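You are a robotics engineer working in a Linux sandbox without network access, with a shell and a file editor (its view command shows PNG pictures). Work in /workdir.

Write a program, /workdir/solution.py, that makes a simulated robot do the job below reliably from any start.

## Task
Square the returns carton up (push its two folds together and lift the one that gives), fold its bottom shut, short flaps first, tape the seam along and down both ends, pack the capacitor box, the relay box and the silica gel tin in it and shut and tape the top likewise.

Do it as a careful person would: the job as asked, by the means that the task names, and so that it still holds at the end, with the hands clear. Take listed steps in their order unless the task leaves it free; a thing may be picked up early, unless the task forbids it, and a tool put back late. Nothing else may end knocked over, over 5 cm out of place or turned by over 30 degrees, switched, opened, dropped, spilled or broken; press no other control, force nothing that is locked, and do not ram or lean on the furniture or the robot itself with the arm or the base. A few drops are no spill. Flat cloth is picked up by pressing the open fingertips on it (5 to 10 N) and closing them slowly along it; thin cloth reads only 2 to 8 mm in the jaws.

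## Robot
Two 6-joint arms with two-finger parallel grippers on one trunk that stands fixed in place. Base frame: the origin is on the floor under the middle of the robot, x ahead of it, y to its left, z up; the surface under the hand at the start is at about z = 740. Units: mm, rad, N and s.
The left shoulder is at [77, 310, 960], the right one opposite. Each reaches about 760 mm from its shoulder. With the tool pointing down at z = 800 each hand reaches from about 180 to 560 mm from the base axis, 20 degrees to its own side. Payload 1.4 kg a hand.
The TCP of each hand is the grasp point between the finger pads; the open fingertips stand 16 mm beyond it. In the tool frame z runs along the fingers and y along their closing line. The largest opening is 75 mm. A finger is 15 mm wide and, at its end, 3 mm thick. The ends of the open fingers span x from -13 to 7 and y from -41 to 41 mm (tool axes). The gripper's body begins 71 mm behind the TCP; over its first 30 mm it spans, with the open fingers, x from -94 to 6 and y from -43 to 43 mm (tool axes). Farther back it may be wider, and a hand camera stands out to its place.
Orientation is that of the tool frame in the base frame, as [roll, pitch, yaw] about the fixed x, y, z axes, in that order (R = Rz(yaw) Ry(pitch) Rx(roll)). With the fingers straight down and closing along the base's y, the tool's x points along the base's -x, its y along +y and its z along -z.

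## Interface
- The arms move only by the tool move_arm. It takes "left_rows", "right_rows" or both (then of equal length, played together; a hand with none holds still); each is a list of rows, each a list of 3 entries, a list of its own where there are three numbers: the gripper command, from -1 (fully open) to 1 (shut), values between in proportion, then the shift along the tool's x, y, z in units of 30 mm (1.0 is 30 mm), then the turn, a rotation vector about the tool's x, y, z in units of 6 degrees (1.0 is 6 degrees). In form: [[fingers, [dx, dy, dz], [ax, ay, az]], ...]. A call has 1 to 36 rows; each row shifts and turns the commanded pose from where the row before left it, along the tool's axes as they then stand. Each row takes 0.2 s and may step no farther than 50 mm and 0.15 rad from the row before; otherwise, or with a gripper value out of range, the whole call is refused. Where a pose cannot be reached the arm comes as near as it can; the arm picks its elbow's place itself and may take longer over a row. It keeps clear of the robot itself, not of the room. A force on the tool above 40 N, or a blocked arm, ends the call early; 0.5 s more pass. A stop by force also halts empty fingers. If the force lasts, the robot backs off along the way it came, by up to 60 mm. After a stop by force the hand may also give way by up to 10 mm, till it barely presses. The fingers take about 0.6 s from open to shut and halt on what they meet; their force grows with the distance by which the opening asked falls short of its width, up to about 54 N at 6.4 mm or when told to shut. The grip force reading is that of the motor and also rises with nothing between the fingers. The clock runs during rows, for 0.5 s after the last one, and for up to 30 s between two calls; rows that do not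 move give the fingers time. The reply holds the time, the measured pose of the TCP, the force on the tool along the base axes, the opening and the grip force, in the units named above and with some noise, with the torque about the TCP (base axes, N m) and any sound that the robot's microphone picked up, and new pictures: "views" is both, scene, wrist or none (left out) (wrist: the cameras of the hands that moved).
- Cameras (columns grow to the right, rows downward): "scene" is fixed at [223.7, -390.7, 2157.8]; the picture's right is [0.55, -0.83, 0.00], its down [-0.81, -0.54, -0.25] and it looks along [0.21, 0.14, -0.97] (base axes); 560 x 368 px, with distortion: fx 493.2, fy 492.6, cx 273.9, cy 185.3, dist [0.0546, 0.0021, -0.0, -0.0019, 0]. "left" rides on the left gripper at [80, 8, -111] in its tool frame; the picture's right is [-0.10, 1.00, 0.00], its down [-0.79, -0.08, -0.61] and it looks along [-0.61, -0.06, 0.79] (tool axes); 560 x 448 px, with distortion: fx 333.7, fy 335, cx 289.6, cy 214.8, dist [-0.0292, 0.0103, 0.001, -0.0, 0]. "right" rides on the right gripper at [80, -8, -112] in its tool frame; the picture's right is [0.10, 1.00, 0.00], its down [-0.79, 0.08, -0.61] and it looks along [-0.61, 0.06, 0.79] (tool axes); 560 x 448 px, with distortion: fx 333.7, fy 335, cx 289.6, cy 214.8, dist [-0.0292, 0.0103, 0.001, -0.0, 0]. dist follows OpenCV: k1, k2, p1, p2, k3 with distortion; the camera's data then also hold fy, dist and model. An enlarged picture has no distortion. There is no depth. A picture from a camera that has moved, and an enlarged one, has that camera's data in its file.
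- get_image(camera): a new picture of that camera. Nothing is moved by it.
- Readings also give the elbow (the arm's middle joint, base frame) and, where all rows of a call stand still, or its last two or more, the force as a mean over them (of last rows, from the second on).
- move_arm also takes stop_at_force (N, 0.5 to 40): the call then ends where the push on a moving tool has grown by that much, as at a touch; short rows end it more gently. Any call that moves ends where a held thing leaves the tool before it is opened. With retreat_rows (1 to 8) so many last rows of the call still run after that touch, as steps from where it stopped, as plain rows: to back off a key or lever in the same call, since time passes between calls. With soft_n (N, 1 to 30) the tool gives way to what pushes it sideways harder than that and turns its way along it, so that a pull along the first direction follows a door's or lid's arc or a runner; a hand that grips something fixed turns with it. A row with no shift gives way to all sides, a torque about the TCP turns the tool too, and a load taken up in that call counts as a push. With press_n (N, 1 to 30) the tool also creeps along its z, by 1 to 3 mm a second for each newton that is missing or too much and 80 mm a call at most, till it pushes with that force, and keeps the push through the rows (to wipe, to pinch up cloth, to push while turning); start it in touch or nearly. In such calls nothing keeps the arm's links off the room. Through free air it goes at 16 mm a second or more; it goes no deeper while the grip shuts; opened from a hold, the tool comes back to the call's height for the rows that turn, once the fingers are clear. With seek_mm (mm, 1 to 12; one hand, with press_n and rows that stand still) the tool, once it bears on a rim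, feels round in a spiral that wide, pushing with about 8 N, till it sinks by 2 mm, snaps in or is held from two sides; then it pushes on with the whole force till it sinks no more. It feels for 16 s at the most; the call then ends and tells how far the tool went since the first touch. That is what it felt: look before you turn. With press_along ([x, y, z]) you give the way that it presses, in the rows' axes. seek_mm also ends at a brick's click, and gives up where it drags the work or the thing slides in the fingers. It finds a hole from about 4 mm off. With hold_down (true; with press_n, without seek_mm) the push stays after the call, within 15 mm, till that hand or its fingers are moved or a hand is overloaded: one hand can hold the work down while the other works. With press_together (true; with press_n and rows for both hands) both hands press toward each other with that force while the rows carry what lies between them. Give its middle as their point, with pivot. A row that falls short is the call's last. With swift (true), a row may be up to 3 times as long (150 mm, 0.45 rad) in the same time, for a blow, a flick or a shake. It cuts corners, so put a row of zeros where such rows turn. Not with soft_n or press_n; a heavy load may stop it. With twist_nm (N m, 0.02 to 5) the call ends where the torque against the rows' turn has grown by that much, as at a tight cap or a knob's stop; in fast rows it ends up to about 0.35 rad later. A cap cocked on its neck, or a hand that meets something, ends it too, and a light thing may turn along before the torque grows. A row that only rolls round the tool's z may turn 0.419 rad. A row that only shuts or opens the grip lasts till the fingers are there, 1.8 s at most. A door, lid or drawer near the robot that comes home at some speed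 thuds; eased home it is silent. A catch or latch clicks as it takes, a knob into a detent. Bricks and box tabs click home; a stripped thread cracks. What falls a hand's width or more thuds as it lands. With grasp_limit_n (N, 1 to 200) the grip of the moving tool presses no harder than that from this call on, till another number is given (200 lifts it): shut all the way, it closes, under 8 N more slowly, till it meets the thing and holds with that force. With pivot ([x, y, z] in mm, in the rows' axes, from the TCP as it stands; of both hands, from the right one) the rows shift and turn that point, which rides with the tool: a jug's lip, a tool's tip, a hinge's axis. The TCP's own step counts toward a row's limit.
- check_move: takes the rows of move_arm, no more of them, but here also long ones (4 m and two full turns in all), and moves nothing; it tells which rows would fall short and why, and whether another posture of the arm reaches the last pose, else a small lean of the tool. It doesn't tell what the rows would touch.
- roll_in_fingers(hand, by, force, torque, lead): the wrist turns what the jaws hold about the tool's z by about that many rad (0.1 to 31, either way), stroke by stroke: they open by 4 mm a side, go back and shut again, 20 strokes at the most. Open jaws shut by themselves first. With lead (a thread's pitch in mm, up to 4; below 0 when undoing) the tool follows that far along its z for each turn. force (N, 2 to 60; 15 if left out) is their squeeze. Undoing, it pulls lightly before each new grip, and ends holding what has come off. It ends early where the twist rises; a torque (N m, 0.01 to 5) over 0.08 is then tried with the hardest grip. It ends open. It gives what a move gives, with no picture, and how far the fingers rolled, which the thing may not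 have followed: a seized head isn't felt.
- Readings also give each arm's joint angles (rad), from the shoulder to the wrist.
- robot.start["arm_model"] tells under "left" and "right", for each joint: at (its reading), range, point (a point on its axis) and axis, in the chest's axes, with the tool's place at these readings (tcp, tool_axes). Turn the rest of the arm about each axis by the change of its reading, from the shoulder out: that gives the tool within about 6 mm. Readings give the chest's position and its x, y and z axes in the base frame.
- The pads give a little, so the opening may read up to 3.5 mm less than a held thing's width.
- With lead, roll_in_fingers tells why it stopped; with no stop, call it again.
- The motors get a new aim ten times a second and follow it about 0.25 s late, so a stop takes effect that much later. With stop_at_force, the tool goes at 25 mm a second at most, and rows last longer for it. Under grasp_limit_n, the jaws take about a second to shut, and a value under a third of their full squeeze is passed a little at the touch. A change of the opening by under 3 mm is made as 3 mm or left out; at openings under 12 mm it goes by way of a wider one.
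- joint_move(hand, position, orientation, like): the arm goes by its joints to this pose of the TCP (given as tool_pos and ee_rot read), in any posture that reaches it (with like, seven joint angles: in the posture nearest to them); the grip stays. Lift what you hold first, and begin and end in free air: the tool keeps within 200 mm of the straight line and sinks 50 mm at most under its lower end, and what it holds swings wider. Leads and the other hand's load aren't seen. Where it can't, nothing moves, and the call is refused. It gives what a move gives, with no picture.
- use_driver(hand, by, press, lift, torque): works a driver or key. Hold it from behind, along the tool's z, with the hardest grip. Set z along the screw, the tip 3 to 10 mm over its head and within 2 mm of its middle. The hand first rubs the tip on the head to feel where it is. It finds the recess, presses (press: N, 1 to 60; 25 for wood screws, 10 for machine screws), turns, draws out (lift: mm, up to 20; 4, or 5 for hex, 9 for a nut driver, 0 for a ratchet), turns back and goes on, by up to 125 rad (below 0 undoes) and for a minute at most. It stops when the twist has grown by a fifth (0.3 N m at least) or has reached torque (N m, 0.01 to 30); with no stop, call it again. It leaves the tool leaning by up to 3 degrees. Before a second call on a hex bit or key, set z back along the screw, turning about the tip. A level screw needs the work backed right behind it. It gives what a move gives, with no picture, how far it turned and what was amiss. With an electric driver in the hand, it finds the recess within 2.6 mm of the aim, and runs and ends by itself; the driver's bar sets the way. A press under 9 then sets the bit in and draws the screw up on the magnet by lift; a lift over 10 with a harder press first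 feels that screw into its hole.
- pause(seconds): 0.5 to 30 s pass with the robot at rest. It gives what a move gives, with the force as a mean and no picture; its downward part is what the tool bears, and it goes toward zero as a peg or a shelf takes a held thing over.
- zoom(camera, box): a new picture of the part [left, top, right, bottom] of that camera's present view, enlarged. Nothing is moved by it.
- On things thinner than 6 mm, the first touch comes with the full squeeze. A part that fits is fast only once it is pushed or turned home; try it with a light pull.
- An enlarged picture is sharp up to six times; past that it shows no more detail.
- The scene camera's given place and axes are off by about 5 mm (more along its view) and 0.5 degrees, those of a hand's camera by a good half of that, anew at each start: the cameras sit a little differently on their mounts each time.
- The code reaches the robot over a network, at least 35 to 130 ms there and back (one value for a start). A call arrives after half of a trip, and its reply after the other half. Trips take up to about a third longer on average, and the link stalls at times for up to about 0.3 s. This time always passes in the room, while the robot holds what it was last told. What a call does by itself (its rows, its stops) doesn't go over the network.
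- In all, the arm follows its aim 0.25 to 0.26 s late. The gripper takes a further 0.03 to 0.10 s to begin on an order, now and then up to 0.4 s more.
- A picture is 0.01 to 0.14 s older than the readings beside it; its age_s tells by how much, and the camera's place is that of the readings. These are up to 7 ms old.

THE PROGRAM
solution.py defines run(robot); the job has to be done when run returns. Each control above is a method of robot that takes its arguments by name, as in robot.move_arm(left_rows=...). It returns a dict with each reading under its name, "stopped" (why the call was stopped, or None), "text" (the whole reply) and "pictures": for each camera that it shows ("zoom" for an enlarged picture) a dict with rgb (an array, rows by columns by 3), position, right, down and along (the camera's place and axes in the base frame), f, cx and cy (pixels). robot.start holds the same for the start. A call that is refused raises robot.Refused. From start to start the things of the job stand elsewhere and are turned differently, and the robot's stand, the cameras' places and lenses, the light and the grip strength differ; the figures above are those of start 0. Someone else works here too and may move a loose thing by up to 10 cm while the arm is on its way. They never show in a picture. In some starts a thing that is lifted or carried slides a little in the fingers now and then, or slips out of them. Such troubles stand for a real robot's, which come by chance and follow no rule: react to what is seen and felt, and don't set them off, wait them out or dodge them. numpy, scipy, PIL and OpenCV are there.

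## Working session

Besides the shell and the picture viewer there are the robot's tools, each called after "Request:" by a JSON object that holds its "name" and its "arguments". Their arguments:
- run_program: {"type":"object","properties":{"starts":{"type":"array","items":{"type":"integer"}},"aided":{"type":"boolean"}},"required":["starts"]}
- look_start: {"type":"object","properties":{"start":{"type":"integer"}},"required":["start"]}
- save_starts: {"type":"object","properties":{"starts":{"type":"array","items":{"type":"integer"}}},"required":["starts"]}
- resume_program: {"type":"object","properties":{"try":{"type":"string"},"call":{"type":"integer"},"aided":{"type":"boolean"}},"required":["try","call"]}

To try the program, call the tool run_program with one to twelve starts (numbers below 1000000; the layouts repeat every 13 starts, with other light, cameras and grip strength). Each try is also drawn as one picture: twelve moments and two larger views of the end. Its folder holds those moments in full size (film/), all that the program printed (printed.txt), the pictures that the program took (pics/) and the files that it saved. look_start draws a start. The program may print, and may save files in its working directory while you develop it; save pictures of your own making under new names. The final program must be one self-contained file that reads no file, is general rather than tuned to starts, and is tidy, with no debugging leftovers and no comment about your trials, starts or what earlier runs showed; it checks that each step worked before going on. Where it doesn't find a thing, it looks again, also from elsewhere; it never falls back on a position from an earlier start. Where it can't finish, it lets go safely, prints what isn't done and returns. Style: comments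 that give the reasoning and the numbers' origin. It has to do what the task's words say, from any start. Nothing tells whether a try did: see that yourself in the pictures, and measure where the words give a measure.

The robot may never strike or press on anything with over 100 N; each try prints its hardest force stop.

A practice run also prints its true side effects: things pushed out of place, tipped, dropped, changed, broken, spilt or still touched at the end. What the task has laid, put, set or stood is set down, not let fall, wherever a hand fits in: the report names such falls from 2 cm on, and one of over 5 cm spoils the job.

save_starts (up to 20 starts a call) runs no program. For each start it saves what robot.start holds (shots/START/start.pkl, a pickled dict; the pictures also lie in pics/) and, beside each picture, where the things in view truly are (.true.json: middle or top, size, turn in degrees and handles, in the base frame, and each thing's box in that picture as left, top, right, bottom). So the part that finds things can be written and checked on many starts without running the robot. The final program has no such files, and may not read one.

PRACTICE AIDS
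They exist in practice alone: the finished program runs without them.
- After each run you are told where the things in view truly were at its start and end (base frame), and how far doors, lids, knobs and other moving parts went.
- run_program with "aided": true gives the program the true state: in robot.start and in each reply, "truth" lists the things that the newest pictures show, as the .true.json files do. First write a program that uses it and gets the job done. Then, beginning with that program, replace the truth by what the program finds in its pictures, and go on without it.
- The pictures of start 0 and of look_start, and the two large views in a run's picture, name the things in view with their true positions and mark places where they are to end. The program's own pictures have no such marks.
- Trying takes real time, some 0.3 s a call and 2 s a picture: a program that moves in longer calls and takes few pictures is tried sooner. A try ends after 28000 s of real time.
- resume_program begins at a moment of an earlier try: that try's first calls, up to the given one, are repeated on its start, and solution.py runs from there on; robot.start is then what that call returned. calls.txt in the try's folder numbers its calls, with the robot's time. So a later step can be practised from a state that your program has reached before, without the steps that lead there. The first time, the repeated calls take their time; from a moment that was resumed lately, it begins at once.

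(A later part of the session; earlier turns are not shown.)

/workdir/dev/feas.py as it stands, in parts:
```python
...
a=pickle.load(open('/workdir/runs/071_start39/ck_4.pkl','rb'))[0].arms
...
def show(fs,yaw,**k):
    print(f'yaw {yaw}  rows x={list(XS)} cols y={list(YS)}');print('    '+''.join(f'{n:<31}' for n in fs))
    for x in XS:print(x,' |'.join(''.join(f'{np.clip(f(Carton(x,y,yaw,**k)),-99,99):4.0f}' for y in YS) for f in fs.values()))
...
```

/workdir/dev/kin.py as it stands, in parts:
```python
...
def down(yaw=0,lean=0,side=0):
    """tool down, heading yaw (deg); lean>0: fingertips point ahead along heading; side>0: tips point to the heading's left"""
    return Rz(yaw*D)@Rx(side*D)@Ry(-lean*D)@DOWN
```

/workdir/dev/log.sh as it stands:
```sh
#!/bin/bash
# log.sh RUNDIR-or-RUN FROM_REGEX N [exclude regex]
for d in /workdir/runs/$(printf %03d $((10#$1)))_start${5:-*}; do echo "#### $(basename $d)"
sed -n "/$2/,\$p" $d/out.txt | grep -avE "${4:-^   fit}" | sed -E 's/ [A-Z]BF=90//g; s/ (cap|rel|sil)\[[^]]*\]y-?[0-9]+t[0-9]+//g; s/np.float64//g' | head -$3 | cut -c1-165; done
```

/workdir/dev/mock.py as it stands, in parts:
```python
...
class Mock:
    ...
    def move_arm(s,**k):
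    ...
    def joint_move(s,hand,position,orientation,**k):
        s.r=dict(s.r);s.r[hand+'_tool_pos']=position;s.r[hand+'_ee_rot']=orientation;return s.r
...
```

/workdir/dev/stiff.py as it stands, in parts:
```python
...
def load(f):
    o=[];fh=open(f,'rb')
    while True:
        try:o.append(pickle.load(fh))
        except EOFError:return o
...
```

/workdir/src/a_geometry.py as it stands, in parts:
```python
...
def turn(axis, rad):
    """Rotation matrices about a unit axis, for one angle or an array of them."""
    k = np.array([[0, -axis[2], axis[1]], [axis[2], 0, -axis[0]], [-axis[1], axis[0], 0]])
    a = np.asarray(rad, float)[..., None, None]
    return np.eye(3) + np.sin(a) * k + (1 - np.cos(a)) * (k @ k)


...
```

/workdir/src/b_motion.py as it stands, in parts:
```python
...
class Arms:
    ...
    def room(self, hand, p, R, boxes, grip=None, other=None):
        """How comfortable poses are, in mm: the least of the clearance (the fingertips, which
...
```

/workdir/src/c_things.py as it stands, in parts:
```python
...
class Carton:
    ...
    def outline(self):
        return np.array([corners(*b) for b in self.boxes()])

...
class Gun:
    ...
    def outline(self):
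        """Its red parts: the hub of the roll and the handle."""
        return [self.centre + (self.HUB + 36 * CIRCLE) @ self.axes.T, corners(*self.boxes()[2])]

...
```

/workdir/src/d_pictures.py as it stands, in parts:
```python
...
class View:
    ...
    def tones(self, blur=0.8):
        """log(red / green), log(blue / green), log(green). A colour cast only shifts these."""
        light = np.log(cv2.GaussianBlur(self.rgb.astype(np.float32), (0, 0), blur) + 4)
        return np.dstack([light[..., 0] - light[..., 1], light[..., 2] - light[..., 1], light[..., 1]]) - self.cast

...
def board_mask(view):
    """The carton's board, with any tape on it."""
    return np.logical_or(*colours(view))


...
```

```bash
cd /workdir; for r in 74 75 76 77; do dev/log.sh $r 'variant' 60 '^   fit|snap' | paste -sd' ' | sed -E 's/  run:[0-9]+ /\n/g; s/ +/ /g' | cut -c1-200; done
```

```text
#### 074_start51 variant 0 /workdir/runs/074_start51 look t=140 C(460,-184,y13,p90,s92) T [ 373 -204 876] y14 t90 mid=[ 458. -186.] LW=88 (90, 20, 30) 9.789080727506246 (90, 20, 30) 11.908539208055902
t=149 | l [432 -60 991] e=[0 2 2] F=[-2 3 0] | r [ 488 -307 989] e=[ 2 -1 0] F=[ 2 -2 2] 0 T [ 373 -199 876] y15 t90 mid=[ 458. -182.] LW=86 RBF=4 
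t=150 | l [433 -65 991] e=[-1 3 2] F=[-4 5 0] | r [ 488 -303 989] e=[ 2 -3 0] F=[ 2 -2 0] 5 T [ 373 -199 876] y15 t90 mid=[ 458. -182.] LBF=6 LW=86 RBF=6 
t=151 | l [434 -69 991] e=[-2 4 2] F=[-2 4 0] | r [ 487 -298 988] e=[ 3 -3 0] F=[ 1 -3 1] 10 T [ 373 -199 876] y15 t90 mid=[ 458. -182.] LBF=9 LW=86 RBF=10 
t=152 | l [435 -71 990] e=[-1 5 2] F=[-3 4 1] | r [ 487 -296 986] e=[ 4 -4 -2] F=[ 2 -3 2] 13 T [ 374 -197 876] y15 t90 mid=[ 459. -181.] LBF=11 LW=86 RBF=10 
t=154 | l [435 -73 989] e=[-2 7 2] F=[-3 5 1] | r [ 487 -294 986] e=[ 5 -6 -1] F=[ 2 -4 1] 16 T [ 375 -196 876] y15 t90 mid=[ 461. -181.] LBF=13 LW=85 RBF=11 
t=155 | l [435 -73 989] e=[-1 7 2] F=[-2 4 0] | r [ 487 -294 986] e=[ 5 -6 -1] F=[ 2 -4 2] 16 T [ 375 -196 876] y15 t90 mid=[ 461. -181.] LBF=13 LW=85 RBF=11 
t=156 | l [437 -74 986] e=[-1 9 0] F=[-2 6 0] | r [ 487 -293 984] e=[ 5 -7 -2] F=[ 3 -4 1] 19 T [ 379 -194 876] y17 t90 mid=[ 465. -180.] LBF=14 LW=82 RBF=12 
t=157 | l [437 -77 985] e=[-1 9 0] F=[-2 5 0] | r [ 485 -289 982] e=[ 5 -7 -3] F=[ 3 -3 1] 22 T [ 393 -190 876] y26 t90 mid=[ 479. -176.] LBF=15 LW=73 RBF=11 
t=158 | l [438 -81 984] e=[-1 9 1] F=[-2 6 2] | r [ 484 -286 981] e=[ 4 -7 -2] F=[ 3 -4 2] 25 T [ 397 -187 876] y29 t90 mid=[ 483. -177.] FBF=-4 LBF=15 LW=67 RBF=11 
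t=159 | l [438 -81 984] e=[-1 9 1] F=[-3 6 2] | r [ 484 -286 981] e=[ 4 -7 -2] F=[ 2 -5 3] 25 T [ 397 -187 876] y29 t90 mid=[ 483. -177.] FBF=-4 LBF=15 LW=67 RBF=11 
t=160 | l [440 -86 982] e=[-1 8 1] F=[-4 5 3] | r [ 484 -281 981] e=[ 5 -7 -1] F=[ 3 -4 2] 30 T [ 398 -184 876] y32 t90 mid=[ 484. -178.] FBF=-6 LBF=17 LW=62 RBF=11 
t=161 | l [442 -91 982] e=[0 8 3] F=[-2 4 5] | r [ 484 -278 978] e=[ 7 -9 0] F=[ 1 -4 2] 35 T [ 404 -182 876] y34 t90 mid=[ 490. -179.] FBF=-8 LBF=18 LW=58 RBF=10 
t=162 | l [443 -95 978] e=[0 8 3] F=[-3 7 5] | r [ 485 -275 976] e=[ 9 -10 1] F=[ 2 -4 4] 40 T KBF=-4 [ 403 -180 876] y36 t90 mid=[ 489. -179.] FBF=-10 LBF=20 LW=54 RBF=10
#### 075_start51 variant 1 /workdir/runs/075_start51 look t=140 C(460,-184,y13,p90,s92) T [ 373 -204 876] y14 t90 mid=[ 458. -186.] LW=88 (300, 0, 30) 7.166577878483893 (270, 20, 20) 19.37472468433736
t=149 | l [432 -59 989] e=[-1 3 0] F=[-2 3 0] | r [ 489 -310 987] e=[ 2 -3 -2] F=[ 2 -3 1] 0 T [ 372 -197 876] y15 t90 mid=[ 458. -181.] LBF=5 LW=86 RBF=5 
t=150 | l [432 -65 988] e=[-1 3 -1] F=[-2 3 -1] | r [ 487 -305 986] e=[ 2 -4 -3] F=[ 2 -3 0] 5 T [ 366 -192 876] y26 t90 mid=[ 452. -182.] LBF=5 LW=70 
t=151 | l [433 -71 989] e=[-2 2 1] F=[-4 4 -2] | r [ 485 -299 985] e=[ 1 -3 -4] F=[ 1 -2 1] 10 T [ 372 -189 876] y32 t90 mid=[ 458. -182.] LBF=5 LW=62 
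t=152 | l [435 -74 990] e=[-1 2 2] F=[-1 2 -2] | r [ 484 -295 985] e=[ 1 -3 -3] F=[ 3 -1 1] 13 T [ 374 -188 876] y35 t90 mid=[ 460. -181.] LBF=4 LW=59 
t=153 | l [435 -77 989] e=[-2 3 1] F=[-2 2 0] | r [ 484 -291 985] e=[ 1 -2 -3] F=[ 2 -1 1] 16 T [ 376 -187 876] y38 t90 mid=[ 462. -181.] LBF=4 LW=56 
t=154 | l [435 -77 988] e=[-2 3 1] F=[-2 3 0] | r [ 484 -291 985] e=[ 1 -2 -3] F=[ 2 -2 0] 16 T [ 376 -187 876] y38 t90 mid=[ 462. -181.] LBF=4 LW=56 
t=155 | l [436 -80 986] e=[-2 3 0] F=[0 1 1] | r [ 483 -288 983] e=[ 1 -2 -4] F=[ 2 -2 1] 19 T [ 376 -187 876] y41 t90 mid=[ 462. -181.] LBF=4 LW=53
#### 076_start51 variant 2 /workdir/runs/076_start51 look t=140 C(460,-184,y13,p90,s92) T [ 373 -204 876] y14 t90 mid=[ 458. -186.] LW=88 (0, 10, 40) 26.8105415324454 (0, 20, 20) 7.147391679501368 
t=147 | l [433 -62 991] e=[1 1 2] F=[-3 2 -1] | r [ 488 -307 987] e=[ 1 -1 -2] F=[ 2 -2 1] 0 T [ 373 -202 876] y15 t90 mid=[ 458. -183.] LW=87 
t=148 | l [433 -65 990] e=[0 2 1] F=[-2 3 -1] | r [ 487 -304 987] e=[ 2 -3 -2] F=[ 2 -2 0] 5 T [ 373 -202 876] y15 t90 mid=[ 458. -183.] LW=87 
t=149 | l [434 -69 989] e=[-1 4 1] F=[-2 4 -1] | r [ 486 -301 986] e=[ 2 -5 -2] F=[ 1 -3 2] 10 T [ 373 -202 876] y15 t90 mid=[ 458. -184.] LBF=7 LW=87 RBF=6 
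t=150 | l [434 -72 988] e=[-2 5 0] F=[-3 4 0] | r [ 486 -298 986] e=[ 3 -6 -2] F=[ 3 -4 3] 13 T [ 373 -202 876] y15 t90 mid=[ 458. -184.] LBF=9 LW=87 RBF=8 
t=152 | l [434 -74 987] e=[-3 6 0] F=[-2 5 1] | r [ 486 -296 985] e=[ 4 -7 -2] F=[ 2 -4 2] 16 T [ 373 -202 876] y15 t90 mid=[ 458. -184.] LBF=11 LW=87 RBF=10 
t=153 | l [434 -74 987] e=[-3 6 0] F=[-2 4 1] | r [ 486 -296 985] e=[ 4 -7 -2] F=[ 3 -4 2] 16 T [ 373 -202 876] y15 t90 mid=[ 458. -184.] LBF=11 LW=87 RBF=10 
t=154 | l [435 -77 986] e=[-2 6 -1] F=[-4 5 1] | r [ 486 -295 983] e=[ 4 -9 -3] F=[ 2 -4 3] 19 T [ 373 -202 876] y15 t90 mid=[ 458. -184.] LBF=14 LW=87 RBF=12 
t=155 | l [435 -79 984] e=[-3 7 -1] F=[-2 6 1] | r [ 486 -292 982] e=[ 5 -10 -3] F=[ 2 -4 3] 22 T [ 373 -202 876] y15 t90 mid=[ 458. -184.] LBF=16 LW=87 RBF=14 
t=156 | l [436 -82 980] e=[-3 8 -3] F=[-2 6 2] | r [ 486 -290 981] e=[ 6 -11 -3] F=[ 3 -5 4] 25 T [ 373 -202 876] y15 t90 mid=[ 458. -184.] LBF=20 LW=87 RBF=16 
t=157 | l [436 -82 980] e=[-3 8 -3] F=[-3 5 1] | r [ 486 -290 981] e=[ 6 -11 -3] F=[ 2 -6 4] 25 T [ 373 -202 876] y15 t90 mid=[ 458. -184.] LBF=20 LW=87 RBF=16 
t=158 | l [438 -87 978] e=[-2 7 -3] F=[-1 5 3] | r [ 484 -286 980] e=[ 5 -11 -2] F=[ 2 -5 4] 30 T [ 373 -202 876] y15 t90 mid=[ 458. -184.] LBF=26 LW=87 RBF=22 
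t=160 | l [439 -93 975] e=[-3 7 -3] F=[-2 7 1] | r [ 484 -281 977] e=[ 6 -11 -2] F=[-3 -4 0] 35 T [ 373 -202 876] y15 t90 mid=[ 458. -184.] LBF=32 LW=87 RBF=28 
t=161 | l [440 -97 972] e=[-3 7 -3] F=[-2 7 2] | r [ 482 -275 974] e=[ 6 -10 -2] F=[ 3 -5 5] 40 T [ 373 -202 876] y15 t90 mid=[ 458. -184.] LBF=38 LW=87 RBF=35 
t=162 | l [ 442 -105 964] e=[-3 7 -3] F=[-2 5 2] | r [ 480 -265 966] e=[ 6 -9 -2] F=[ 3 -4 4] 50 T [ 373 -202 876] y15 t90 mid=[ 458. -184.] LBF=48 LW=87 RBF=49 
t=163 | l [ 443 -112 956] e=[-3 7 -2] F=[-2 5 2] | r [ 479 -259 957] e=[ 6 -9 -1] F=[ 3 -5 4] 60 T [ 373 -202 876] y15 t90 mid=[ 458. -184.] LBF=60 LW=87 RBF=61
#### 077_start51 variant 3 /workdir/runs/077_start51 look t=140 C(460,-184,y13,p90,s92) T [ 373 -204 876] y14 t90 mid=[ 458. -186.] LW=88 (180, 30, 24) 11.257518070602845 (0, 20, 0) 13.296686383930847
t=150 | l [ 435 -73 1001] e=[0 1 3] F=[0 0 1] w=41.8 | r [ 484 -293 988] e=[ 0 0 -1] F=[ 2 -1 1] w=41.5 
t=151 | l [ 437 -80 1000] e=[0 0 2] F=[-1 2 0] w=41.8 | r [ 483 -286 988] e=[ 0 0 -1] F=[ 2 -1 1] w=41.5 0 T [ 373 -204 876] y14 t90 mid=[ 458. -186.] LW=88 
t=152 | l [ 437 -85 1000] e=[-1 1 2] F=[-2 4 -1] w=41.8 | r [ 482 -282 988] e=[ 1 -1 -1] F=[ 1 -1 1] w=41.8 5 T [ 373 -203 876] y15 t90 mid=[ 458. -184.] LW=88 
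t=153 | l [439 -87 999] e=[0 4 2] F=[-1 3 -2] w=41.8 | r [ 481 -278 987] e=[ 2 -3 -1] F=[3 0 1] w=41.8 10 T [ 373 -202 876] y14 t90 mid=[ 458. -185.] LBF=4 LW=87 
t=154 | l [440 -89 999] e=[0 6 2] F=[-2 3 1] w=41.8 | r [ 481 -276 987] e=[ 2 -4 -1] F=[ 2 -1 2] w=41.8 13 T [ 373 -202 876] y14 t90 mid=[ 458. -185.] LBF=6 LW=87 RBF=4 
t=155 | l [441 -91 998] e=[0 7 2] F=[-2 4 0] w=41.8 | r [ 481 -274 987] e=[ 3 -5 0] F=[ 3 -2 0] w=41.8 16 T [ 374 -201 876] y14 t90 mid=[ 459. -185.] LBF=8 LW=87 RBF=6 
t=156 | l [441 -91 998] e=[0 7 2] F=[-2 4 1] w=41.8 | r [ 481 -274 987] e=[ 3 -5 0] F=[ 2 -3 0] w=41.8 16 T [ 374 -201 876] y14 t90 mid=[ 459. -185.] LBF=8 LW=87 RBF=6 
t=158 | l [441 -93 997] e=[0 9 2] F=[-2 4 1] w=41.8 | r [ 481 -272 987] e=[ 4 -6 0] F=[ 2 -3 2] w=41.8 19 T [ 374 -200 876] y14 t90 mid=[ 459. -184.] LBF=9 LW=87 RBF=7 
t=159 | l [443 -95 996] e=[ 1 10 2] F=[-2 4 3] w=41.8 | r [ 482 -270 986] e=[ 5 -8 0] F=[ 3 -2 2] w=41.8 22 T [ 375 -201 876] y14 t90 mid=[ 460. -184.] LBF=11 LW=87 RBF=9 
t=160 | l [444 -96 995] e=[ 1 11 3] F=[-3 6 3] w=42.2 | r [ 482 -269 985] e=[ 6 -10 1] F=[ 4 -4 3] w=42.2 25 T [ 376 -202 876] y14 t90 mid=[ 461. -185.] LBF=11 LW=88 RBF=10 
t=161 | l [444 -96 995] e=[ 0 11 3] F=[-3 6 3] w=42.2 | r [ 482 -269 985] e=[ 6 -10 1] F=[ 2 -3 2] w=42.2 25 T [ 376 -202 876] y14 t90 mid=[ 461. -185.] LBF=11 LW=88 RBF=10 
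t=162 | l [446 -99 993] e=[ 1 13 3] F=[-3 7 3] w=42.2 | r [ 482 -268 984] e=[ 8 -13 2] F=[ 3 -4 4] w=42.2 30 T [ 377 -205 876] y14 t90 mid=[ 462. -186.] LBF=12 LW=89 RBF=13 
t=163 | l [ 448 -102 992] e=[ 2 15 4] F=[-5 8 5] w=42.2 | r [ 482 -265 982] e=[ 8 -15 3] F=[ 2 -4 5] w=42.2 35 T [ 379 -209 876] y14 t90 mid=[ 463. -188.] LBF=14 LW=90 RBF=18 
t=164 | l [ 450 -105 990] e=[ 2 16 6] F=[-4 8 5] w=42.2 | r [ 481 -261 978] e=[ 8 -16 3] F=[ 2 -4 4] w=42.2 40 T [ 381 -213 876] y14 t90 mid=[ 465. -190.] LBF=15 LW=92 RBF=26 
t=165 | l [ 453 -112 989] e=[ 3 18 13] F=[-6 14 12] w=42.8 | r [ 480 -255 972] e=[ 10 -18 4] F=[ 3 -4 6] w=42.2 50 T [ 384 -220 876] y14 t90 mid=[ 467. -194.] LBF=18 LW=94 RBF=38 
t=167 | l [ 457 -119 988] e=[ 5 18 21] F=[-7 16 17] w=42.8 | r [ 484 -253 966] e=[ 16 -23 7] F=[ 2 -7 6] w=42.5 60 T KTF=4 [ 391 -226 876] y15 t90 mid=[ 473. -198.] LBF=18 LW=94 RBF=47
```

```bash
cd /workdir; for s in 41 47 50 40; do dev/log.sh 71 '== 2' 14 '^   fit' $s | cut -c1-260; done; for s in 41 47 50; do grep -a "robot's body" runs/071_start$s/out.txt | head -2; done
```

```text
#### 071_start41
== 2 stand it up call=55 t=102 real=174 cpu=9
   grip right (-30, -30, 1) 17.005198212702098 [ 455. -185.  876.]
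   | right hand out of reach, approached as far as the arm can: row 14 (row 14: the arm would meet the robot's body; short by 5.0 mm and 0.07 rad)
Trying to stand it up: an arm was stopped on its way.
  back_off:29 t=108 | l [ 388  210 1036] e=[0 0 0] F=[ 1 -1  1]
  back_off:29 t=112 | r [ 261 -263 1015] e=[ 1  1 -1] F=[0 0 0] w=56.6
  look t=115 C(371,-287,y-8,p0,s69)
   T  [ 374 -246  742] y-8 t0 mid=[ 368. -286.] LW=62
   grip right (-30, -30, 1) 15.35088450864337 [ 455. -185.  876.]
   | right hand out of reach, approached as far as the arm can: row 25 (row 25: the arm would meet the robot's body; short by 8.0 mm and 0.105 rad)
Trying to stand it up: an arm was stopped on its way.
  back_off:29 t=128 | l [ 388  210 1036] e=[0 0 0] F=[ 0 -1 -1]
  back_off:29 t=131 | r [ 252 -306 1013] e=[-1  0  1] F=[ 1 -1  0] w=56.6
  look t=134 C(370,-287,y-8,p0,s68)
#### 071_start47
== 2 stand it up call=35 t=72 real=117 cpu=6
   grip right (-30, -30, 1) 18.861792652234797 [ 455. -185.  876.]
   | right hand out of reach, approached as far as the arm can: row 10 (row 10: the arm would meet the robot's body; short by 7.0 mm and 0.035 rad)
Trying to stand it up: an arm was stopped on its way.
  back_off:29 t=78 | l [ 387  212 1037] e=[0 0 0] F=[-1 -1  1]
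  back_off:29 t=79 | r [ 201 -326  924] e=[0 0 0] F=[1 1 0] w=56.6
  look t=79 C(435,-246,y-2,p0,s77)
   T  [ 433 -223  742] y-2 t0 mid=[ 432. -247.] LW=74
   grip right (-30, -30, 1) 19.128827492958898 [ 455. -185.  876.]
   | right hand out of reach, approached as far as the arm can: row 29 (row 29: the arm would meet the robot's body; short by 7.0 mm and 0.105 rad)
Trying to stand it up: an arm was stopped on its way.
  back_off:29 t=95 | l [ 387  212 1038] e=[0 0 0] F=[0 0 0]
  back_off:29 t=96 | r [ 276 -296  933] e=[0 0 0] F=[ 0 -1  0] w=55.9
  look t=100 C(435,-246,y-2,p0,s77)
#### 071_start50
== 2 stand it up call=51 t=99 real=166 cpu=7
   grip right (-30, -30, 1) 14.975646886671434 [ 455. -185.  876.]
   | right hand out of reach, approached as far as the arm can: row 9 (row 9: the arm would meet the robot's body; short by 13.0 mm and 0.07 rad)
Trying to stand it up: an arm was stopped on its way.
  back_off:29 t=107 | l [ 385  208 1037] e=[0 0 0] F=[ 0  0 -1]
  back_off:29 t=108 | r [ 261 -338  915] e=[0 0 0] F=[ 0 -1  1] w=56.1
  look t=110 C(447,-229,y1,p0,s69)
   T  [ 442 -191  742] y1 t0 mid=[ 443. -228.] LW=64
   grip right (-30, -30, 1) 15.496181619972083 [ 455. -185.  876.]
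   | right hand out of reach, approached as far as the arm can: row 21 (row 21: the arm would meet the robot's body; short by 3.0 mm and 0.07 rad)
Trying to stand it up: an arm was stopped on its way.
  back_off:29 t=123 | l [ 385  208 1037] e=[0 0 0] F=[0 0 0]
  back_off:29 t=124 | r [ 239 -386  943] e=[0 0 0] F=[2 2 1] w=56.1
  look t=126 C(446,-229,y1,p0,s69)
#### 071_start40
== 2 stand it up call=69 t=135 real=213 cpu=10
   grip right (-60, -45, 1) 20.717368898586606 [ 455. -185.  876.]
  take_flaps:102 t=150 | r [ 398 -327  900] e=[-1 -1 -1] F=[-2  1  2] w=56.4
  take_flaps:103 t=152 | r [ 399 -326  899] e=[ 0  0 -2] F=[0 0 1] w=1.5
   | stopped in row 14 (right hand): the held thing left the tool; the commanded pose is now the measured one
  stand_up:179 STOP t=156 | r [ 403 -296 1038] e=[0 0 0] F=[-1 -1 -1]
   T  [ 415 -218  742] y14 t0 mid=[ 425. -259.] LW=60
Trying to stand it up: a flap is not in the jaws.
  back_off:29 t=157 | l [ 386  210 1037] e=[0 0 0] F=[0 0 0]
  back_off:29 t=161 | r [ 402 -297 1099] e=[-1 -1  0] F=[-2 -1 -1]
  look t=165 C(437,-256,y14,p0,s63)
   T  [ 415 -218  742] y14 t0 mid=[ 425. -259.] LW=60
   grip right (60, 30, -1) 19.12729989757185 [ 455. -185.  876.]
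  take_flaps:102 t=188 | r [ 334 -253  895] e=[1 0 0] F=[ 0 -1  0] w=56.6
   | right hand out of reach, approached as far as the arm can: row 14 (row 14: the arm would meet the robot's body; short by 5.0 mm and 0.07 rad)
   | right hand out of reach, approached as far as the arm can: row 25 (row 25: the arm would meet the robot's body; short by 8.0 mm and 0.105 rad)
   | right hand out of reach, approached as far as the arm can: row 10 (row 10: the arm would meet the robot's body; short by 7.0 mm and 0.035 rad)
   | right hand out of reach, approached as far as the arm can: row 29 (row 29: the arm would meet the robot's body; short by 7.0 mm and 0.105 rad)
   | right hand out of reach, approached as far as the arm can: row 9 (row 9: the arm would meet the robot's body; short by 13.0 mm and 0.07 rad)
   | right hand out of reach, approached as far as the arm can: row 21 (row 21: the arm would meet the robot's body; short by 3.0 mm and 0.07 rad)
```

```bash
cd /workdir; dev/log.sh 71 '== 1' 400 '^   fit' | grep -aE '####|lift_fold|look|LW|== 2' | awk '/####/{p=1} /== 2/{p=0} p' | grep -aE '####|look|LW=1[0-9][0-9]|LW=[5-9]' | cut -c1-110
```

```text
#### 071_start39
  look t=57 C(380,-299,y2,p0,s2)
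   T  [ 367 -188  744] y4 t1 mid=[ 364. -150.] LW=117
   T  [ 366 -190  742] y3 t0 mid=[ 367. -206.] LW=79
   T  [ 367 -190  742] y2 t0 mid=[ 369. -233.] LW=59
  look t=103 C(374,-239,y3,p0,s61)
   T  [ 367 -190  742] y2 t0 mid=[ 369. -233.] LW=59
#### 071_start40
  look t=60 C(481,-272,y5,p0,s2)
  look t=87 C(498,-265,y11,p0,s2)
   T  [ 459 -172  746] y13 t2 mid=[ 449. -129.] LW=121
   T  [ 459 -173  742] y12 t0 mid=[ 462. -187.] LW=80
   T  [ 459 -173  742] y12 t0 mid=[ 467. -209.] LW=64
  look t=135 C(478,-206,y12,p0,s68)
   T  [ 459 -173  742] y12 t0 mid=[ 467. -209.] LW=64
#### 071_start41
  look t=57 C(367,-359,y-7,p0,s2)
   T  [ 373 -249  746] y-7 t2 mid=[ 378. -208.] LTF=5 LW=119
   T  [ 374 -245  742] y-8 t0 mid=[ 372. -261.] LW=79
   T  [ 374 -246  742] y-8 t0 mid=[ 368. -286.] LW=62
  look t=102 C(370,-287,y-8,p0,s68)
   T  [ 374 -246  742] y-8 t0 mid=[ 368. -286.] LW=62
#### 071_start42
  look t=62 C(472,-304,y5,p0,s2)
   T  [ 464 -198  742] y11 t0 mid=[ 480. -280.] LW=9
   T  [ 458 -212  746] y7 t2 mid=[ 452. -167.] LW=122
   T  [ 456 -209  742] y6 t0 mid=[ 457. -220.] LW=82
   T  [ 456 -209  742] y6 t0 mid=[ 460. -243.] LW=67
  look t=106 C(464,-247,y6,p0,s69)
   T  [ 456 -209  742] y6 t0 mid=[ 460. -243.] LW=67
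#### 071_start43
  look t=57 C(421,-362,y-1,p0,s2)
   T  LW=130
   T  LW=83
   T  LW=71
  look t=102 C(428,-323,y0,p0,s72)
   T  [ 426 -294  742] y0 t0 mid=[ 426. -322.] LW=71
#### 071_start44
   T  [ 466 -131  749] y2 t3 mid=[464. -78.] LW=129
   T  [ 466 -129  742] y2 t0 mid=[ 466. -131.] LW=88
   T  [ 466 -129  742] y2 t0 mid=[ 467. -148.] LW=77
  look t=74 C(468,-145,y2,p0,s75)
   T  [ 466 -129  742] y2 t0 mid=[ 467. -148.] LW=77
#### 071_start46
  look t=56 C(459,-280,y0,p0,s2)
   T  [ 449 -175  746] y2 t2 mid=[ 447. -131.] LTF=4 LW=121
   T  [ 449 -172  742] y1 t0 mid=[ 449. -186.] LW=81
   T  [ 449 -173  742] y1 t0 mid=[ 450. -210.] LW=64
  look t=101 C(455,-215,y1,p0,s67)
   T  [ 449 -173  742] y1 t0 mid=[ 450. -210.] LW=64
#### 071_start47
   T  [ 433 -225  748] y-1 t3 mid=[ 434. -174.] LW=127
   T  [ 433 -223  742] y-2 t0 mid=[ 433. -230.] LW=85
   T  [ 433 -223  742] y-2 t0 mid=[ 432. -247.] LW=74
  look t=72 C(435,-246,y-2,p0,s77)
   T  [ 433 -223  742] y-2 t0 mid=[ 432. -247.] LW=74
#### 071_start48
  look t=56 C(507,-332,y62,p0,s2)
  look t=85 C(484,-341,y47,p0,s2)
  look t=90 C(485,-341,y47,p0,s2)
  look t=102 C(484,-341,y47,p0,s2)
  look t=110 C(484,-341,y47,p0,s2)
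  look t=118 C(485,-341,y47,p0,s2)
#### 071_start49
  look t=61 C(408,-219,y-6,p0,s2)
   T  [ 405 -121  748] y-8 t3 mid=[412. -73.] LW=125
   T  [ 406 -116  742] y-8 t0 mid=[ 404. -128.] LW=82
   T  [ 406 -116  742] y-8 t0 mid=[ 402. -144.] LW=71
  look t=107 C(407,-143,y-7,p0,s74)
   T  LW=71
#### 071_start50
  look t=52 C(452,-293,y2,p0,s2)
   T  [ 441 -194  746] y2 t2 mid=[ 439. -151.] LW=121
   T  [ 442 -191  742] y1 t0 mid=[ 442. -203.] LW=82
   T  [ 442 -191  742] y1 t0 mid=[ 443. -228.] LW=64
  look t=99 C(447,-229,y1,p0,s69)
   T  [ 442 -191  742] y1 t0 mid=[ 443. -228.] LW=64
#### 071_start51
   T  [ 480 -139  750] y0 t3 mid=[480. -91.] LW=125
   T  [ 482 -133  742] y0 t0 mid=[ 482. -141.] LW=84
   T  [ 482 -133  742] y0 t0 mid=[ 482. -162.] LW=70
  look t=76 C(484,-157,y-0,p0,s68)
   T  [ 482 -133  742] y0 t0 mid=[ 482. -162.] LW=70
```

```bash
cd /workdir; for r in 63 64 65; do dev/log.sh $r 'turn it over|flip' 40 '^   fit' | grep -aE '####|grip|tip_over|look|T ' | head -30; done; cat > /tmp/t1.py <<'E'
import sys; sys.path.insert(0,'/workdir/dev')
from feas import *
def tipf(hand,heads):
  def f(before):
    u=before.u;after=before.but(pitch=90,x=455,y=-185)
    start, end = (c.middle + c.axes @ vec(0, 18, 32) for c in (before, after))
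    end, edge = end - 6 * Z, after.at(0, -89, -6)
    rolling = [edge + turn(u, back * DEG) @ (end - edge) for back in (48, 36, 24, 12, 0)]
    clear = 15 + np.linalg.norm((before.outline() - start) @ np.c_[before.v, Z], axis=-1).max()
    first, last = (vec(x, y, TABLE_Z + clear) for x, y, _ in (start, rolling[0]))
    way = [*((first + t * (last - first), t) for t in np.linspace(0, 1, 5)), *((where, 1) for where in rolling)]
    stages = [(start, 0, 24), (start, 0, 0), *((where, t, 0) for where, t in way[::2]), (end, 1, 0), (end, 1, 28)]
    obstacles = [box((start + end) / 2, (248, 400, 500), before.frame)] if 0 else []
    opts=[(h,s,l+by,l) for h in heads for s in (30,42,55) for by in (90,75,60,40) for l in (-30,-15,0,15)]
    rooms=[]
    for where,t,out in stages:
        R=np.array([turn(u,(a0+t*(a1-a0))*DEG)@turn(before.v,-SIDE[hand]*s*DEG)@down(before.yaw+h) for h,s,a0,a1 in opts])
        p=where-SIDE[hand]*(124+out)*u-R@FINGERTIP
        rooms.append(a.room(hand,p,R,[box(where,(248,300,300),before.frame)],1))
    rooms=np.min(rooms,0);ok=rooms>3
    return max([o[2]-o[3] for o,k in zip(opts,ok) if k],default=rooms.max())
  return f
import feas
feas.XS=range(360,511,30);feas.YS=range(-330,-139,30)
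for yaw in(0,11):
  for p in(0,-90):
    print('pitch',p);show({h+n:tipf(h,H) for h in HANDS for n,H in(('',(0,180)),('20',(0,20,-20,180,160,200)))},yaw,pitch=p)
E
OMP_NUM_THREADS=1 python3 /tmp/t1.py
```

```text
#### 063_start6
#### 064_start6
#### 065_start6
pitch 0
yaw 0  rows x=[360, 390, 420, 450, 480, 510] cols y=[-330, -300, -270, -240, -210, -180, -150]
    left                           left20                         right                          right20                        
360   90  90  90  90  75  75  75 |  90  90  90  90  75  75  75 |  60  60  60  60  60  60  60 |  60  60  60  60  60  60  60
390   90  90  90  90  90  75  75 |  90  90  90  90  90  75  75 |  60  60  60  60  60  60  60 |  60  60  60  60  60  60  60
420   90  90  90  90  90  90  90 |  90  90  90  90  90  90  90 |  60  60  60  60  60  60  60 |  60  60  60  60  60  60  60
450   90  90  90  90  90  90  90 |  90  90  90  90  90  90  90 |  60  60  60  60  60  60  60 |  60  60  60  60  60  60  60
480   90  90  90  90  90  90  90 |  90  90  90  90  90  90  90 |  60  60  60  60  60  60  60 |  60  60  60  60  60  60  60
510   90  90  90  90  90  90  90 |  90  90  90  90  90  90  90 |  60  60  60  60  60  60  60 |  60  60  60  60  60  60  60
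pitch -90
yaw 0  rows x=[360, 390, 420, 450, 480, 510] cols y=[-330, -300, -270, -240, -210, -180, -150]
    left                           left20                         right                          right20                        
360   90  90  90  90  75  75  75 |  90  90  90  90  75  75  75 |  60  60  60  60  60  60  60 |  60  60  60  60  60  60  60
390   90  90  90  90  90  75  75 |  90  90  90  90  90  75  75 |  60  60  60  60  60  60  60 |  60  60  60  60  60  60  60
420   90  90  90  90  90  90  90 |  90  90  90  90  90  90  90 |  60  60  60  60  60  60  60 |  60  60  60  60  60  60  60
450   90  90  90  90  90  90  90 |  90  90  90  90  90  90  90 |  60  60  60  60  60  60  60 |  60  60  60  60  60  60  60
480   90  90  90  90  90  90  90 |  90  90  90  90  90  90  90 |  60  60  60  60  60  60  60 |  60  60  60  60  60  60  60
510   90  90  90  90  90  90  90 |  90  90  90  90  90  90  90 |  60  60  60  60  60  60  60 |  60  60  60  60  60  60  60
pitch 0
yaw 11  rows x=[360, 390, 420, 450, 480, 510] cols y=[-330, -300, -270, -240, -210, -180, -150]
    left                           left20                         right                          right20                        
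360   40  40  40  40  40  40  40 |  90  90  90  90  90  90  90 |  40  40  60  60  60  60  60 |  40  60  60  60  60  60  60
390   90  90  90  90  90  90  90 |  90  90  90  90  90  90  90 |  60  60  60  60  60  60  60 |  60  60  60  60  60  60  60
420   90  90  90  90  90  90  90 |  90  90  90  90  90  90  90 |  60  60  60  60  60  60  60 |  60  60  60  60  60  60  60
450   90  90  90  90  90  90  90 |  90  90  90  90  90  90  90 |  60  60  60  60  60  60  60 |  60  60  60  60  60  60  60
480   90  90  90  90  90  90  90 |  90  90  90  90  90  90  90 |  60  60  60  60  60  60  60 |  60  60  60  60  60  60  60
510   90  90  90  90  90  90  90 |  90  90  90  90  90  90  90 |  60  60  60  60  60  60  60 |  60  60  60  60  60  60  60
pitch -90
yaw 11  rows x=[360, 390, 420, 450, 480, 510] cols y=[-330, -300, -270, -240, -210, -180, -150]
    left                           left20                         right                          right20                        
360   90  90  90  90  40  40  40 |  90  90  90  90  90  90  90 |  40  60  60  60  60  60  60 |  60  60  60  60  60  60  60
390   90  90  90  90  90  90  90 |  90  90  90  90  90  90  90 |  60  60  60  60  60  60  60 |  60  60  60  60  60  60  60
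420   90  90  90  90  90  90  90 |  90  90  90  90  90  90  90 |  60  60  60  60  60  60  60 |  60  60  60  60  60  60  60
450   90  90  90  90  90  90  90 |  90  90  90  90  90  90  90 |  60  60  60  60  60  60  60 |  60  60  60  60  60  60  60
480   90  90  90  90  90  90  90 |  90  90  90  90  90  90  90 |  60  60  60  60  60  60  60 |  60  60  60  60  60  60  60
510   90  90  90  90  90  90  90 |  90  90  90  90  90  90  90 |  60  60  60  60  60  60  60 |  60  60  60  60  60  60  60
```

```bash
cd /workdir; cat > solution.py <<'E'
import sys; sys.path.insert(0,'/workdir/dev')
import numpy as np
def run(robot):
    def show(t,r):
        print(t,r['clock'],r['stopped'],np.round(r['right_tool_pos']),np.round(r['right_ee_rot'],2),np.round(r['left_tool_pos']),[l[:230] for l in r['text'].split('\n') if l and not l.startswith(('clock','left_','right_','chest'))])
        return r
    row=lambda x,y,z:[-1,[x/30,y/30,z/30],[0,0,0]]
    show('start',robot.move_arm(right_rows=[row(0,0,-40)]*2))
    show('out and back',robot.move_arm(right_rows=[row(-40,0,0)]*10+[row(40,0,0)]*10,left_rows=[row(0,0,-2)]*20))
    show('still',robot.move_arm(right_rows=[row(0,0,0)]*3))
    r=show('out',robot.move_arm(right_rows=[row(-40,0,0)]*10))
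    show('back 200',robot.move_arm(right_rows=[row(40,0,0)]*5))
    r=show('out',robot.move_arm(right_rows=[row(-40,0,0)]*5))
    try:show('joint',robot.joint_move(hand='right',position=r['right_tool_pos'],orientation=r['right_ee_rot'],like=r['right_joint angles']))
    except robot.Refused as e:print('refused',e)
    show('back 200',robot.move_arm(right_rows=[row(40,0,0)]*5))
    show('left down',robot.move_arm(left_rows=[row(0,0,10)]*30,right_rows=[row(0,2,0)]*30,stop_at_force=.5))
    show('still',robot.move_arm(right_rows=[row(0,0,0)]*3,left_rows=[row(0,0,0)]*3))
E
```

```text
(no output)
```

Request:
{"name": "run_program", "arguments": {"starts": [6], "aided": true}}

```text
start 6: the program ran to its end; ended at 11 s after 10 calls; force stops 0; side effects: none; picture: runs/078_start6/film.png
truly, at the start (base frame, mm): returns carton middle [491.0, -7.0, 742.0], turned -85.0 degrees; capacitor box middle [599.0, 328.0, 769.0], turned -21.0 degrees; returns carton inside top [446.0, -11.0, 828.0], turned -85.0 degrees; relay box middle [494.0, 263.0, 766.0], turned -79.0 degrees; silica gel tin middle [611.0, 190.0, 769.0], turned -178.0 degrees; returns carton front bottom flap middle [397.0, -15.0, 742.0], turned to 0.0 degrees (shut 90.0, open 0.0); returns carton left bottom flap middle [398.0, 21.0, 749.0], turned to 0.0 degrees (shut 90.0, open 0.0); returns carton back bottom flap middle [412.0, -184.0, 752.0], turned to 0.0 degrees (shut 90.0, open 0.0); returns carton left wall middle [488.0, 28.0, 749.0], turned to 2.0 degrees (shut 90.0, open 0.0); returns carton back wall middle [505.0, -176.0, 752.0], turned to 178.0 degrees (shut 90.0, open 0.0); returns carton left top flap middle [578.0, 36.0, 749.0], turned to 0.0 degrees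 (shut 90.0, open 0.0); returns carton front top flap middle [584.0, 1.0, 742.0], turned to 0.0 degrees (shut 90.0, open 0.0); returns board middle [492.0, 263.0, 744.0], turned -79.0 degrees; returns carton back top flap middle [599.0, -168.0, 752.0], turned to 0.0 degrees (shut 90.0, open 0.0)
truly, at the end (base frame, mm): returns carton middle [491.0, -7.0, 742.0], turned -85.0 degrees; capacitor box middle [599.0, 328.0, 769.0], turned -21.0 degrees; returns carton inside top [446.0, -11.0, 828.0], turned -85.0 degrees; relay box middle [494.0, 263.0, 766.0], turned -79.0 degrees; silica gel tin middle [611.0, 190.0, 769.0], turned -178.0 degrees; returns carton front bottom flap middle [397.0, -15.0, 742.0], turned to 0.0 degrees (shut 90.0, open 0.0); returns carton left bottom flap middle [398.0, 21.0, 749.0], turned to 0.0 degrees (shut 90.0, open 0.0); returns board middle [492.0, 263.0, 744.0], turned -79.0 degrees; returns carton back bottom flap middle [412.0, -184.0, 752.0], turned to 0.0 degrees (shut 90.0, open 0.0); returns carton right bottom flap middle [418.0, -219.0, 745.0], turned to -0.0 degrees (shut 90.0, open 0.0)
truly, parts that move: returns carton front bottom flap turns from 90 (shut) to 0 (open) degrees: 0 at the start, 0 to 0 on the way, 0 at the end; returns carton left bottom flap turns from 90 (shut) to 0 (open) degrees: 0 at the start, 0 to 0 on the way, 0 at the end; returns carton back bottom flap turns from 90 (shut) to 0 (open) degrees: 0 at the start, 0 to 0 on the way, 0 at the end; returns carton left wall turns from 90 (shut) to 0 (open) degrees: 2 at the start, 2 to 2 on the way, 2 at the end; returns carton back wall turns from 90 (shut) to 0 (open) degrees: 178 at the start, 178 to 178 on the way, 178 at the end; returns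 carton left top flap turns from 90 (shut) to 0 (open) degrees: 0 at the start, 0 to 0 on the way, 0 at the end; returns carton front top flap turns from 90 (shut) to 0 (open) degrees: 0 at the start, 0 to 0 on the way, 0 at the end; returns carton back top flap turns from 90 (shut) to 0 (open) degrees: 0 at the start, 0 to 0 on the way, 0 at the end
start 0.8 None [ 272.  -45. 1020.] [ 3.13  0.01 -3.14] [228. 498. 964.] ['right hand out of reach, approached as far as the arm can: row 1 (row 1: joint 4 at its end (1 is at the shoulder); short by 26.0 mm and 0.0 rad)', "right joints allow a turn about the tool's z of: [1.222, -0.175]"]
out and back 1.6 None [ 281.  -44. 1019.] [3.12 0.02 3.14] [228. 498. 966.] ['right hand out of reach, approached as far as the arm can: row 1 (row 1: joint 4 at its end (1 is at the shoulder); short by 31.0 mm and 0.0 rad)', "left joints allow a turn about the tool's z of: [1.222, -2.967]", "right joints allow a turn about the tool's z of: [1.222, -0.175]"]
still 2.7 None [ 282.  -44. 1019.] [3.12 0.02 3.14] [228. 498. 966.] ["right joints allow a turn about the tool's z of: [1.222, -0.175]"]
out 3.5 None [ 292.  -44. 1017.] [3.11 0.02 3.14] [228. 498. 966.] ['right hand out of reach, approached as far as the arm can: row 1 (row 1: joint 4 at its end (1 is at the shoulder); short by 31.0 mm and 0.0 rad)', "right joints allow a turn about the tool's z of: [1.222, -0.175]"]
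back 200 5.1 None [  88.  -50. 1014.] [3.13 0.   3.14] [228. 498. 966.] ["right joints allow a turn about the tool's z of: [0.698, -3.665]"]
out 6.7 None [ 288.  -47. 1017.] [3.12 0.02 3.14] [228. 498. 966.] ["right joints allow a turn about the tool's z of: [1.222, -0.349]"]
joint 7.5 None [ 289.  -47. 1016.] [3.12 0.02 3.14] [228. 498. 966.] []
back 200 9.1 None [  88.  -47. 1014.] [3.12 0.02 3.14] [228. 498. 966.] ["right joints allow a turn about the tool's z of: [0.698, -3.665]"]
left down 10.0 stopped in row 1 (left hand): the force on the tool changed by as much as was asked; the commanded pose now lies on the row's line, as far along as the tool got [  88.  -47. 1014.] [ 3.12  0.01 -3.14] [228. 498. 966.] ["left joints allow a turn about the tool's z of: [1.222, -2.967]", "right joints allow a turn about the tool's z of: [0.698, -3.665]", "stopped in row 1 (left hand): the force on the tool changed by as much as was asked; the commanded pose now lies on the row's line, as far along as the tool got"]
still 11.2 None [  88.  -47. 1014.] [ 3.12  0.01 -3.14] [228. 498. 966.] ["left joints allow a turn about the tool's z of: [1.222, -2.967]", "right joints allow a turn about the tool's z of: [0.698, -3.665]"]
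```

```bash
cd /workdir; cat runs/078*/printed.txt
```

```text
start 0.8 None [ 272.  -45. 1020.] [ 3.13  0.01 -3.14] [228. 498. 964.] ['right hand out of reach, approached as far as the arm can: row 1 (row 1: joint 4 at its end (1 is at the shoulder); short by 26.0 mm and 0.0 rad)', "right joints allow a turn about the tool's z of: [1.222, -0.175]"]
out and back 1.6 None [ 281.  -44. 1019.] [3.12 0.02 3.14] [228. 498. 966.] ['right hand out of reach, approached as far as the arm can: row 1 (row 1: joint 4 at its end (1 is at the shoulder); short by 31.0 mm and 0.0 rad)', "left joints allow a turn about the tool's z of: [1.222, -2.967]", "right joints allow a turn about the tool's z of: [1.222, -0.175]"]
still 2.7 None [ 282.  -44. 1019.] [3.12 0.02 3.14] [228. 498. 966.] ["right joints allow a turn about the tool's z of: [1.222, -0.175]"]
out 3.5 None [ 292.  -44. 1017.] [3.11 0.02 3.14] [228. 498. 966.] ['right hand out of reach, approached as far as the arm can: row 1 (row 1: joint 4 at its end (1 is at the shoulder); short by 31.0 mm and 0.0 rad)', "right joints allow a turn about the tool's z of: [1.222, -0.175]"]
back 200 5.1 None [  88.  -50. 1014.] [3.13 0.   3.14] [228. 498. 966.] ["right joints allow a turn about the tool's z of: [0.698, -3.665]"]
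out 6.7 None [ 288.  -47. 1017.] [3.12 0.02 3.14] [228. 498. 966.] ["right joints allow a turn about the tool's z of: [1.222, -0.349]"]
joint 7.5 None [ 289.  -47. 1016.] [3.12 0.02 3.14] [228. 498. 966.] []
back 200 9.1 None [  88.  -47. 1014.] [3.12 0.02 3.14] [228. 498. 966.] ["right joints allow a turn about the tool's z of: [0.698, -3.665]"]
left down 10.0 stopped in row 1 (left hand): the force on the tool changed by as much as was asked; the commanded pose now lies on the row's line, as far along as the tool got [  88.  -47. 1014.] [ 3.12  0.01 -3.14] [228. 498. 966.] ["left joints allow a turn about the tool's z of: [1.222, -2.967]", "right joints allow a turn about the tool's z of: [0.698, -3.665]", "stopped in row 1 (left hand): the force on the tool changed by as much as was asked; the commanded pose now lies on the row's line, as far along as the tool got"]
still 11.2 None [  88.  -47. 1014.] [ 3.12  0.01 -3.14] [228. 498. 966.] ["left joints allow a turn about the tool's z of: [1.222, -2.967]", "right joints allow a turn about the tool's z of: [0.698, -3.665]"]
```

```bash
cd /workdir; for s in 42 46 50; do grep -aE "fit v" runs/071_start$s/out.txt | awk '$NF>0.17' | head -4; done; cat > /tmp/t2.py <<'E'
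import sys; sys.path.insert(0,'/workdir/dev')
from dbg import *
import subprocess
out=[]
for s in(42,46,50):
    L=[l.split() for l in open(f'/workdir/runs/071_start{s}/out.txt',errors='replace') if l.startswith('   fit')]
    l=[l for l in L if float(l[-1])>.2 and l[2].startswith('C')][0]
    v=pickle.load(open(f'/workdir/runs/071_start{s}/{l[1]}.pkl','rb'))
    im=cv2.imread(f'/workdir/runs/071_start{s}/{l[1]}.jpg');m=board_mask(v);t=v.tones()
    o=np.zeros_like(im);o[m]=(60,140,200);o[~m&(t[...,2]<-1.2)]=(120,120,120);o[~m&(t[...,2]<-1.6)]=(255,255,255);o[v.hidden]//=3
    out.append(cv2.resize(np.vstack([im,o]),(400,640)))
cv2.imwrite('/tmp/a.png',np.hstack(out))
E
python3 /tmp/t2.py
```

```text
   fit v007_fit G(505,-683,y-8) 0.319
   fit v016_fit C(448,-190,y7,p90,s64) 0.172
   fit v017_fit C(448,-190,y7,p90,s64) 0.287
   fit v018_fit C(448,-190,y7,p90,s64) 0.172
   fit v015_fit C(455,-247,y9,p90,s69) 0.329
   fit v018_fit C(448,-247,y6,p90,s65) 0.231
   fit v020_fit G(362,-606,y-12) 0.176
   fit v024_fit C(444,-282,y11,p90,s62) 0.245
   fit v024_fit C(423,-285,y5,p90,s63) 0.433
   fit v025_fit C(411,-297,y6,p90,s122) 0.437
   fit v026_fit C(416,-294,y-2,p90,s60) 0.203
   fit v032_fit C(396,-333,y-6,p90,s59) 0.209
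```

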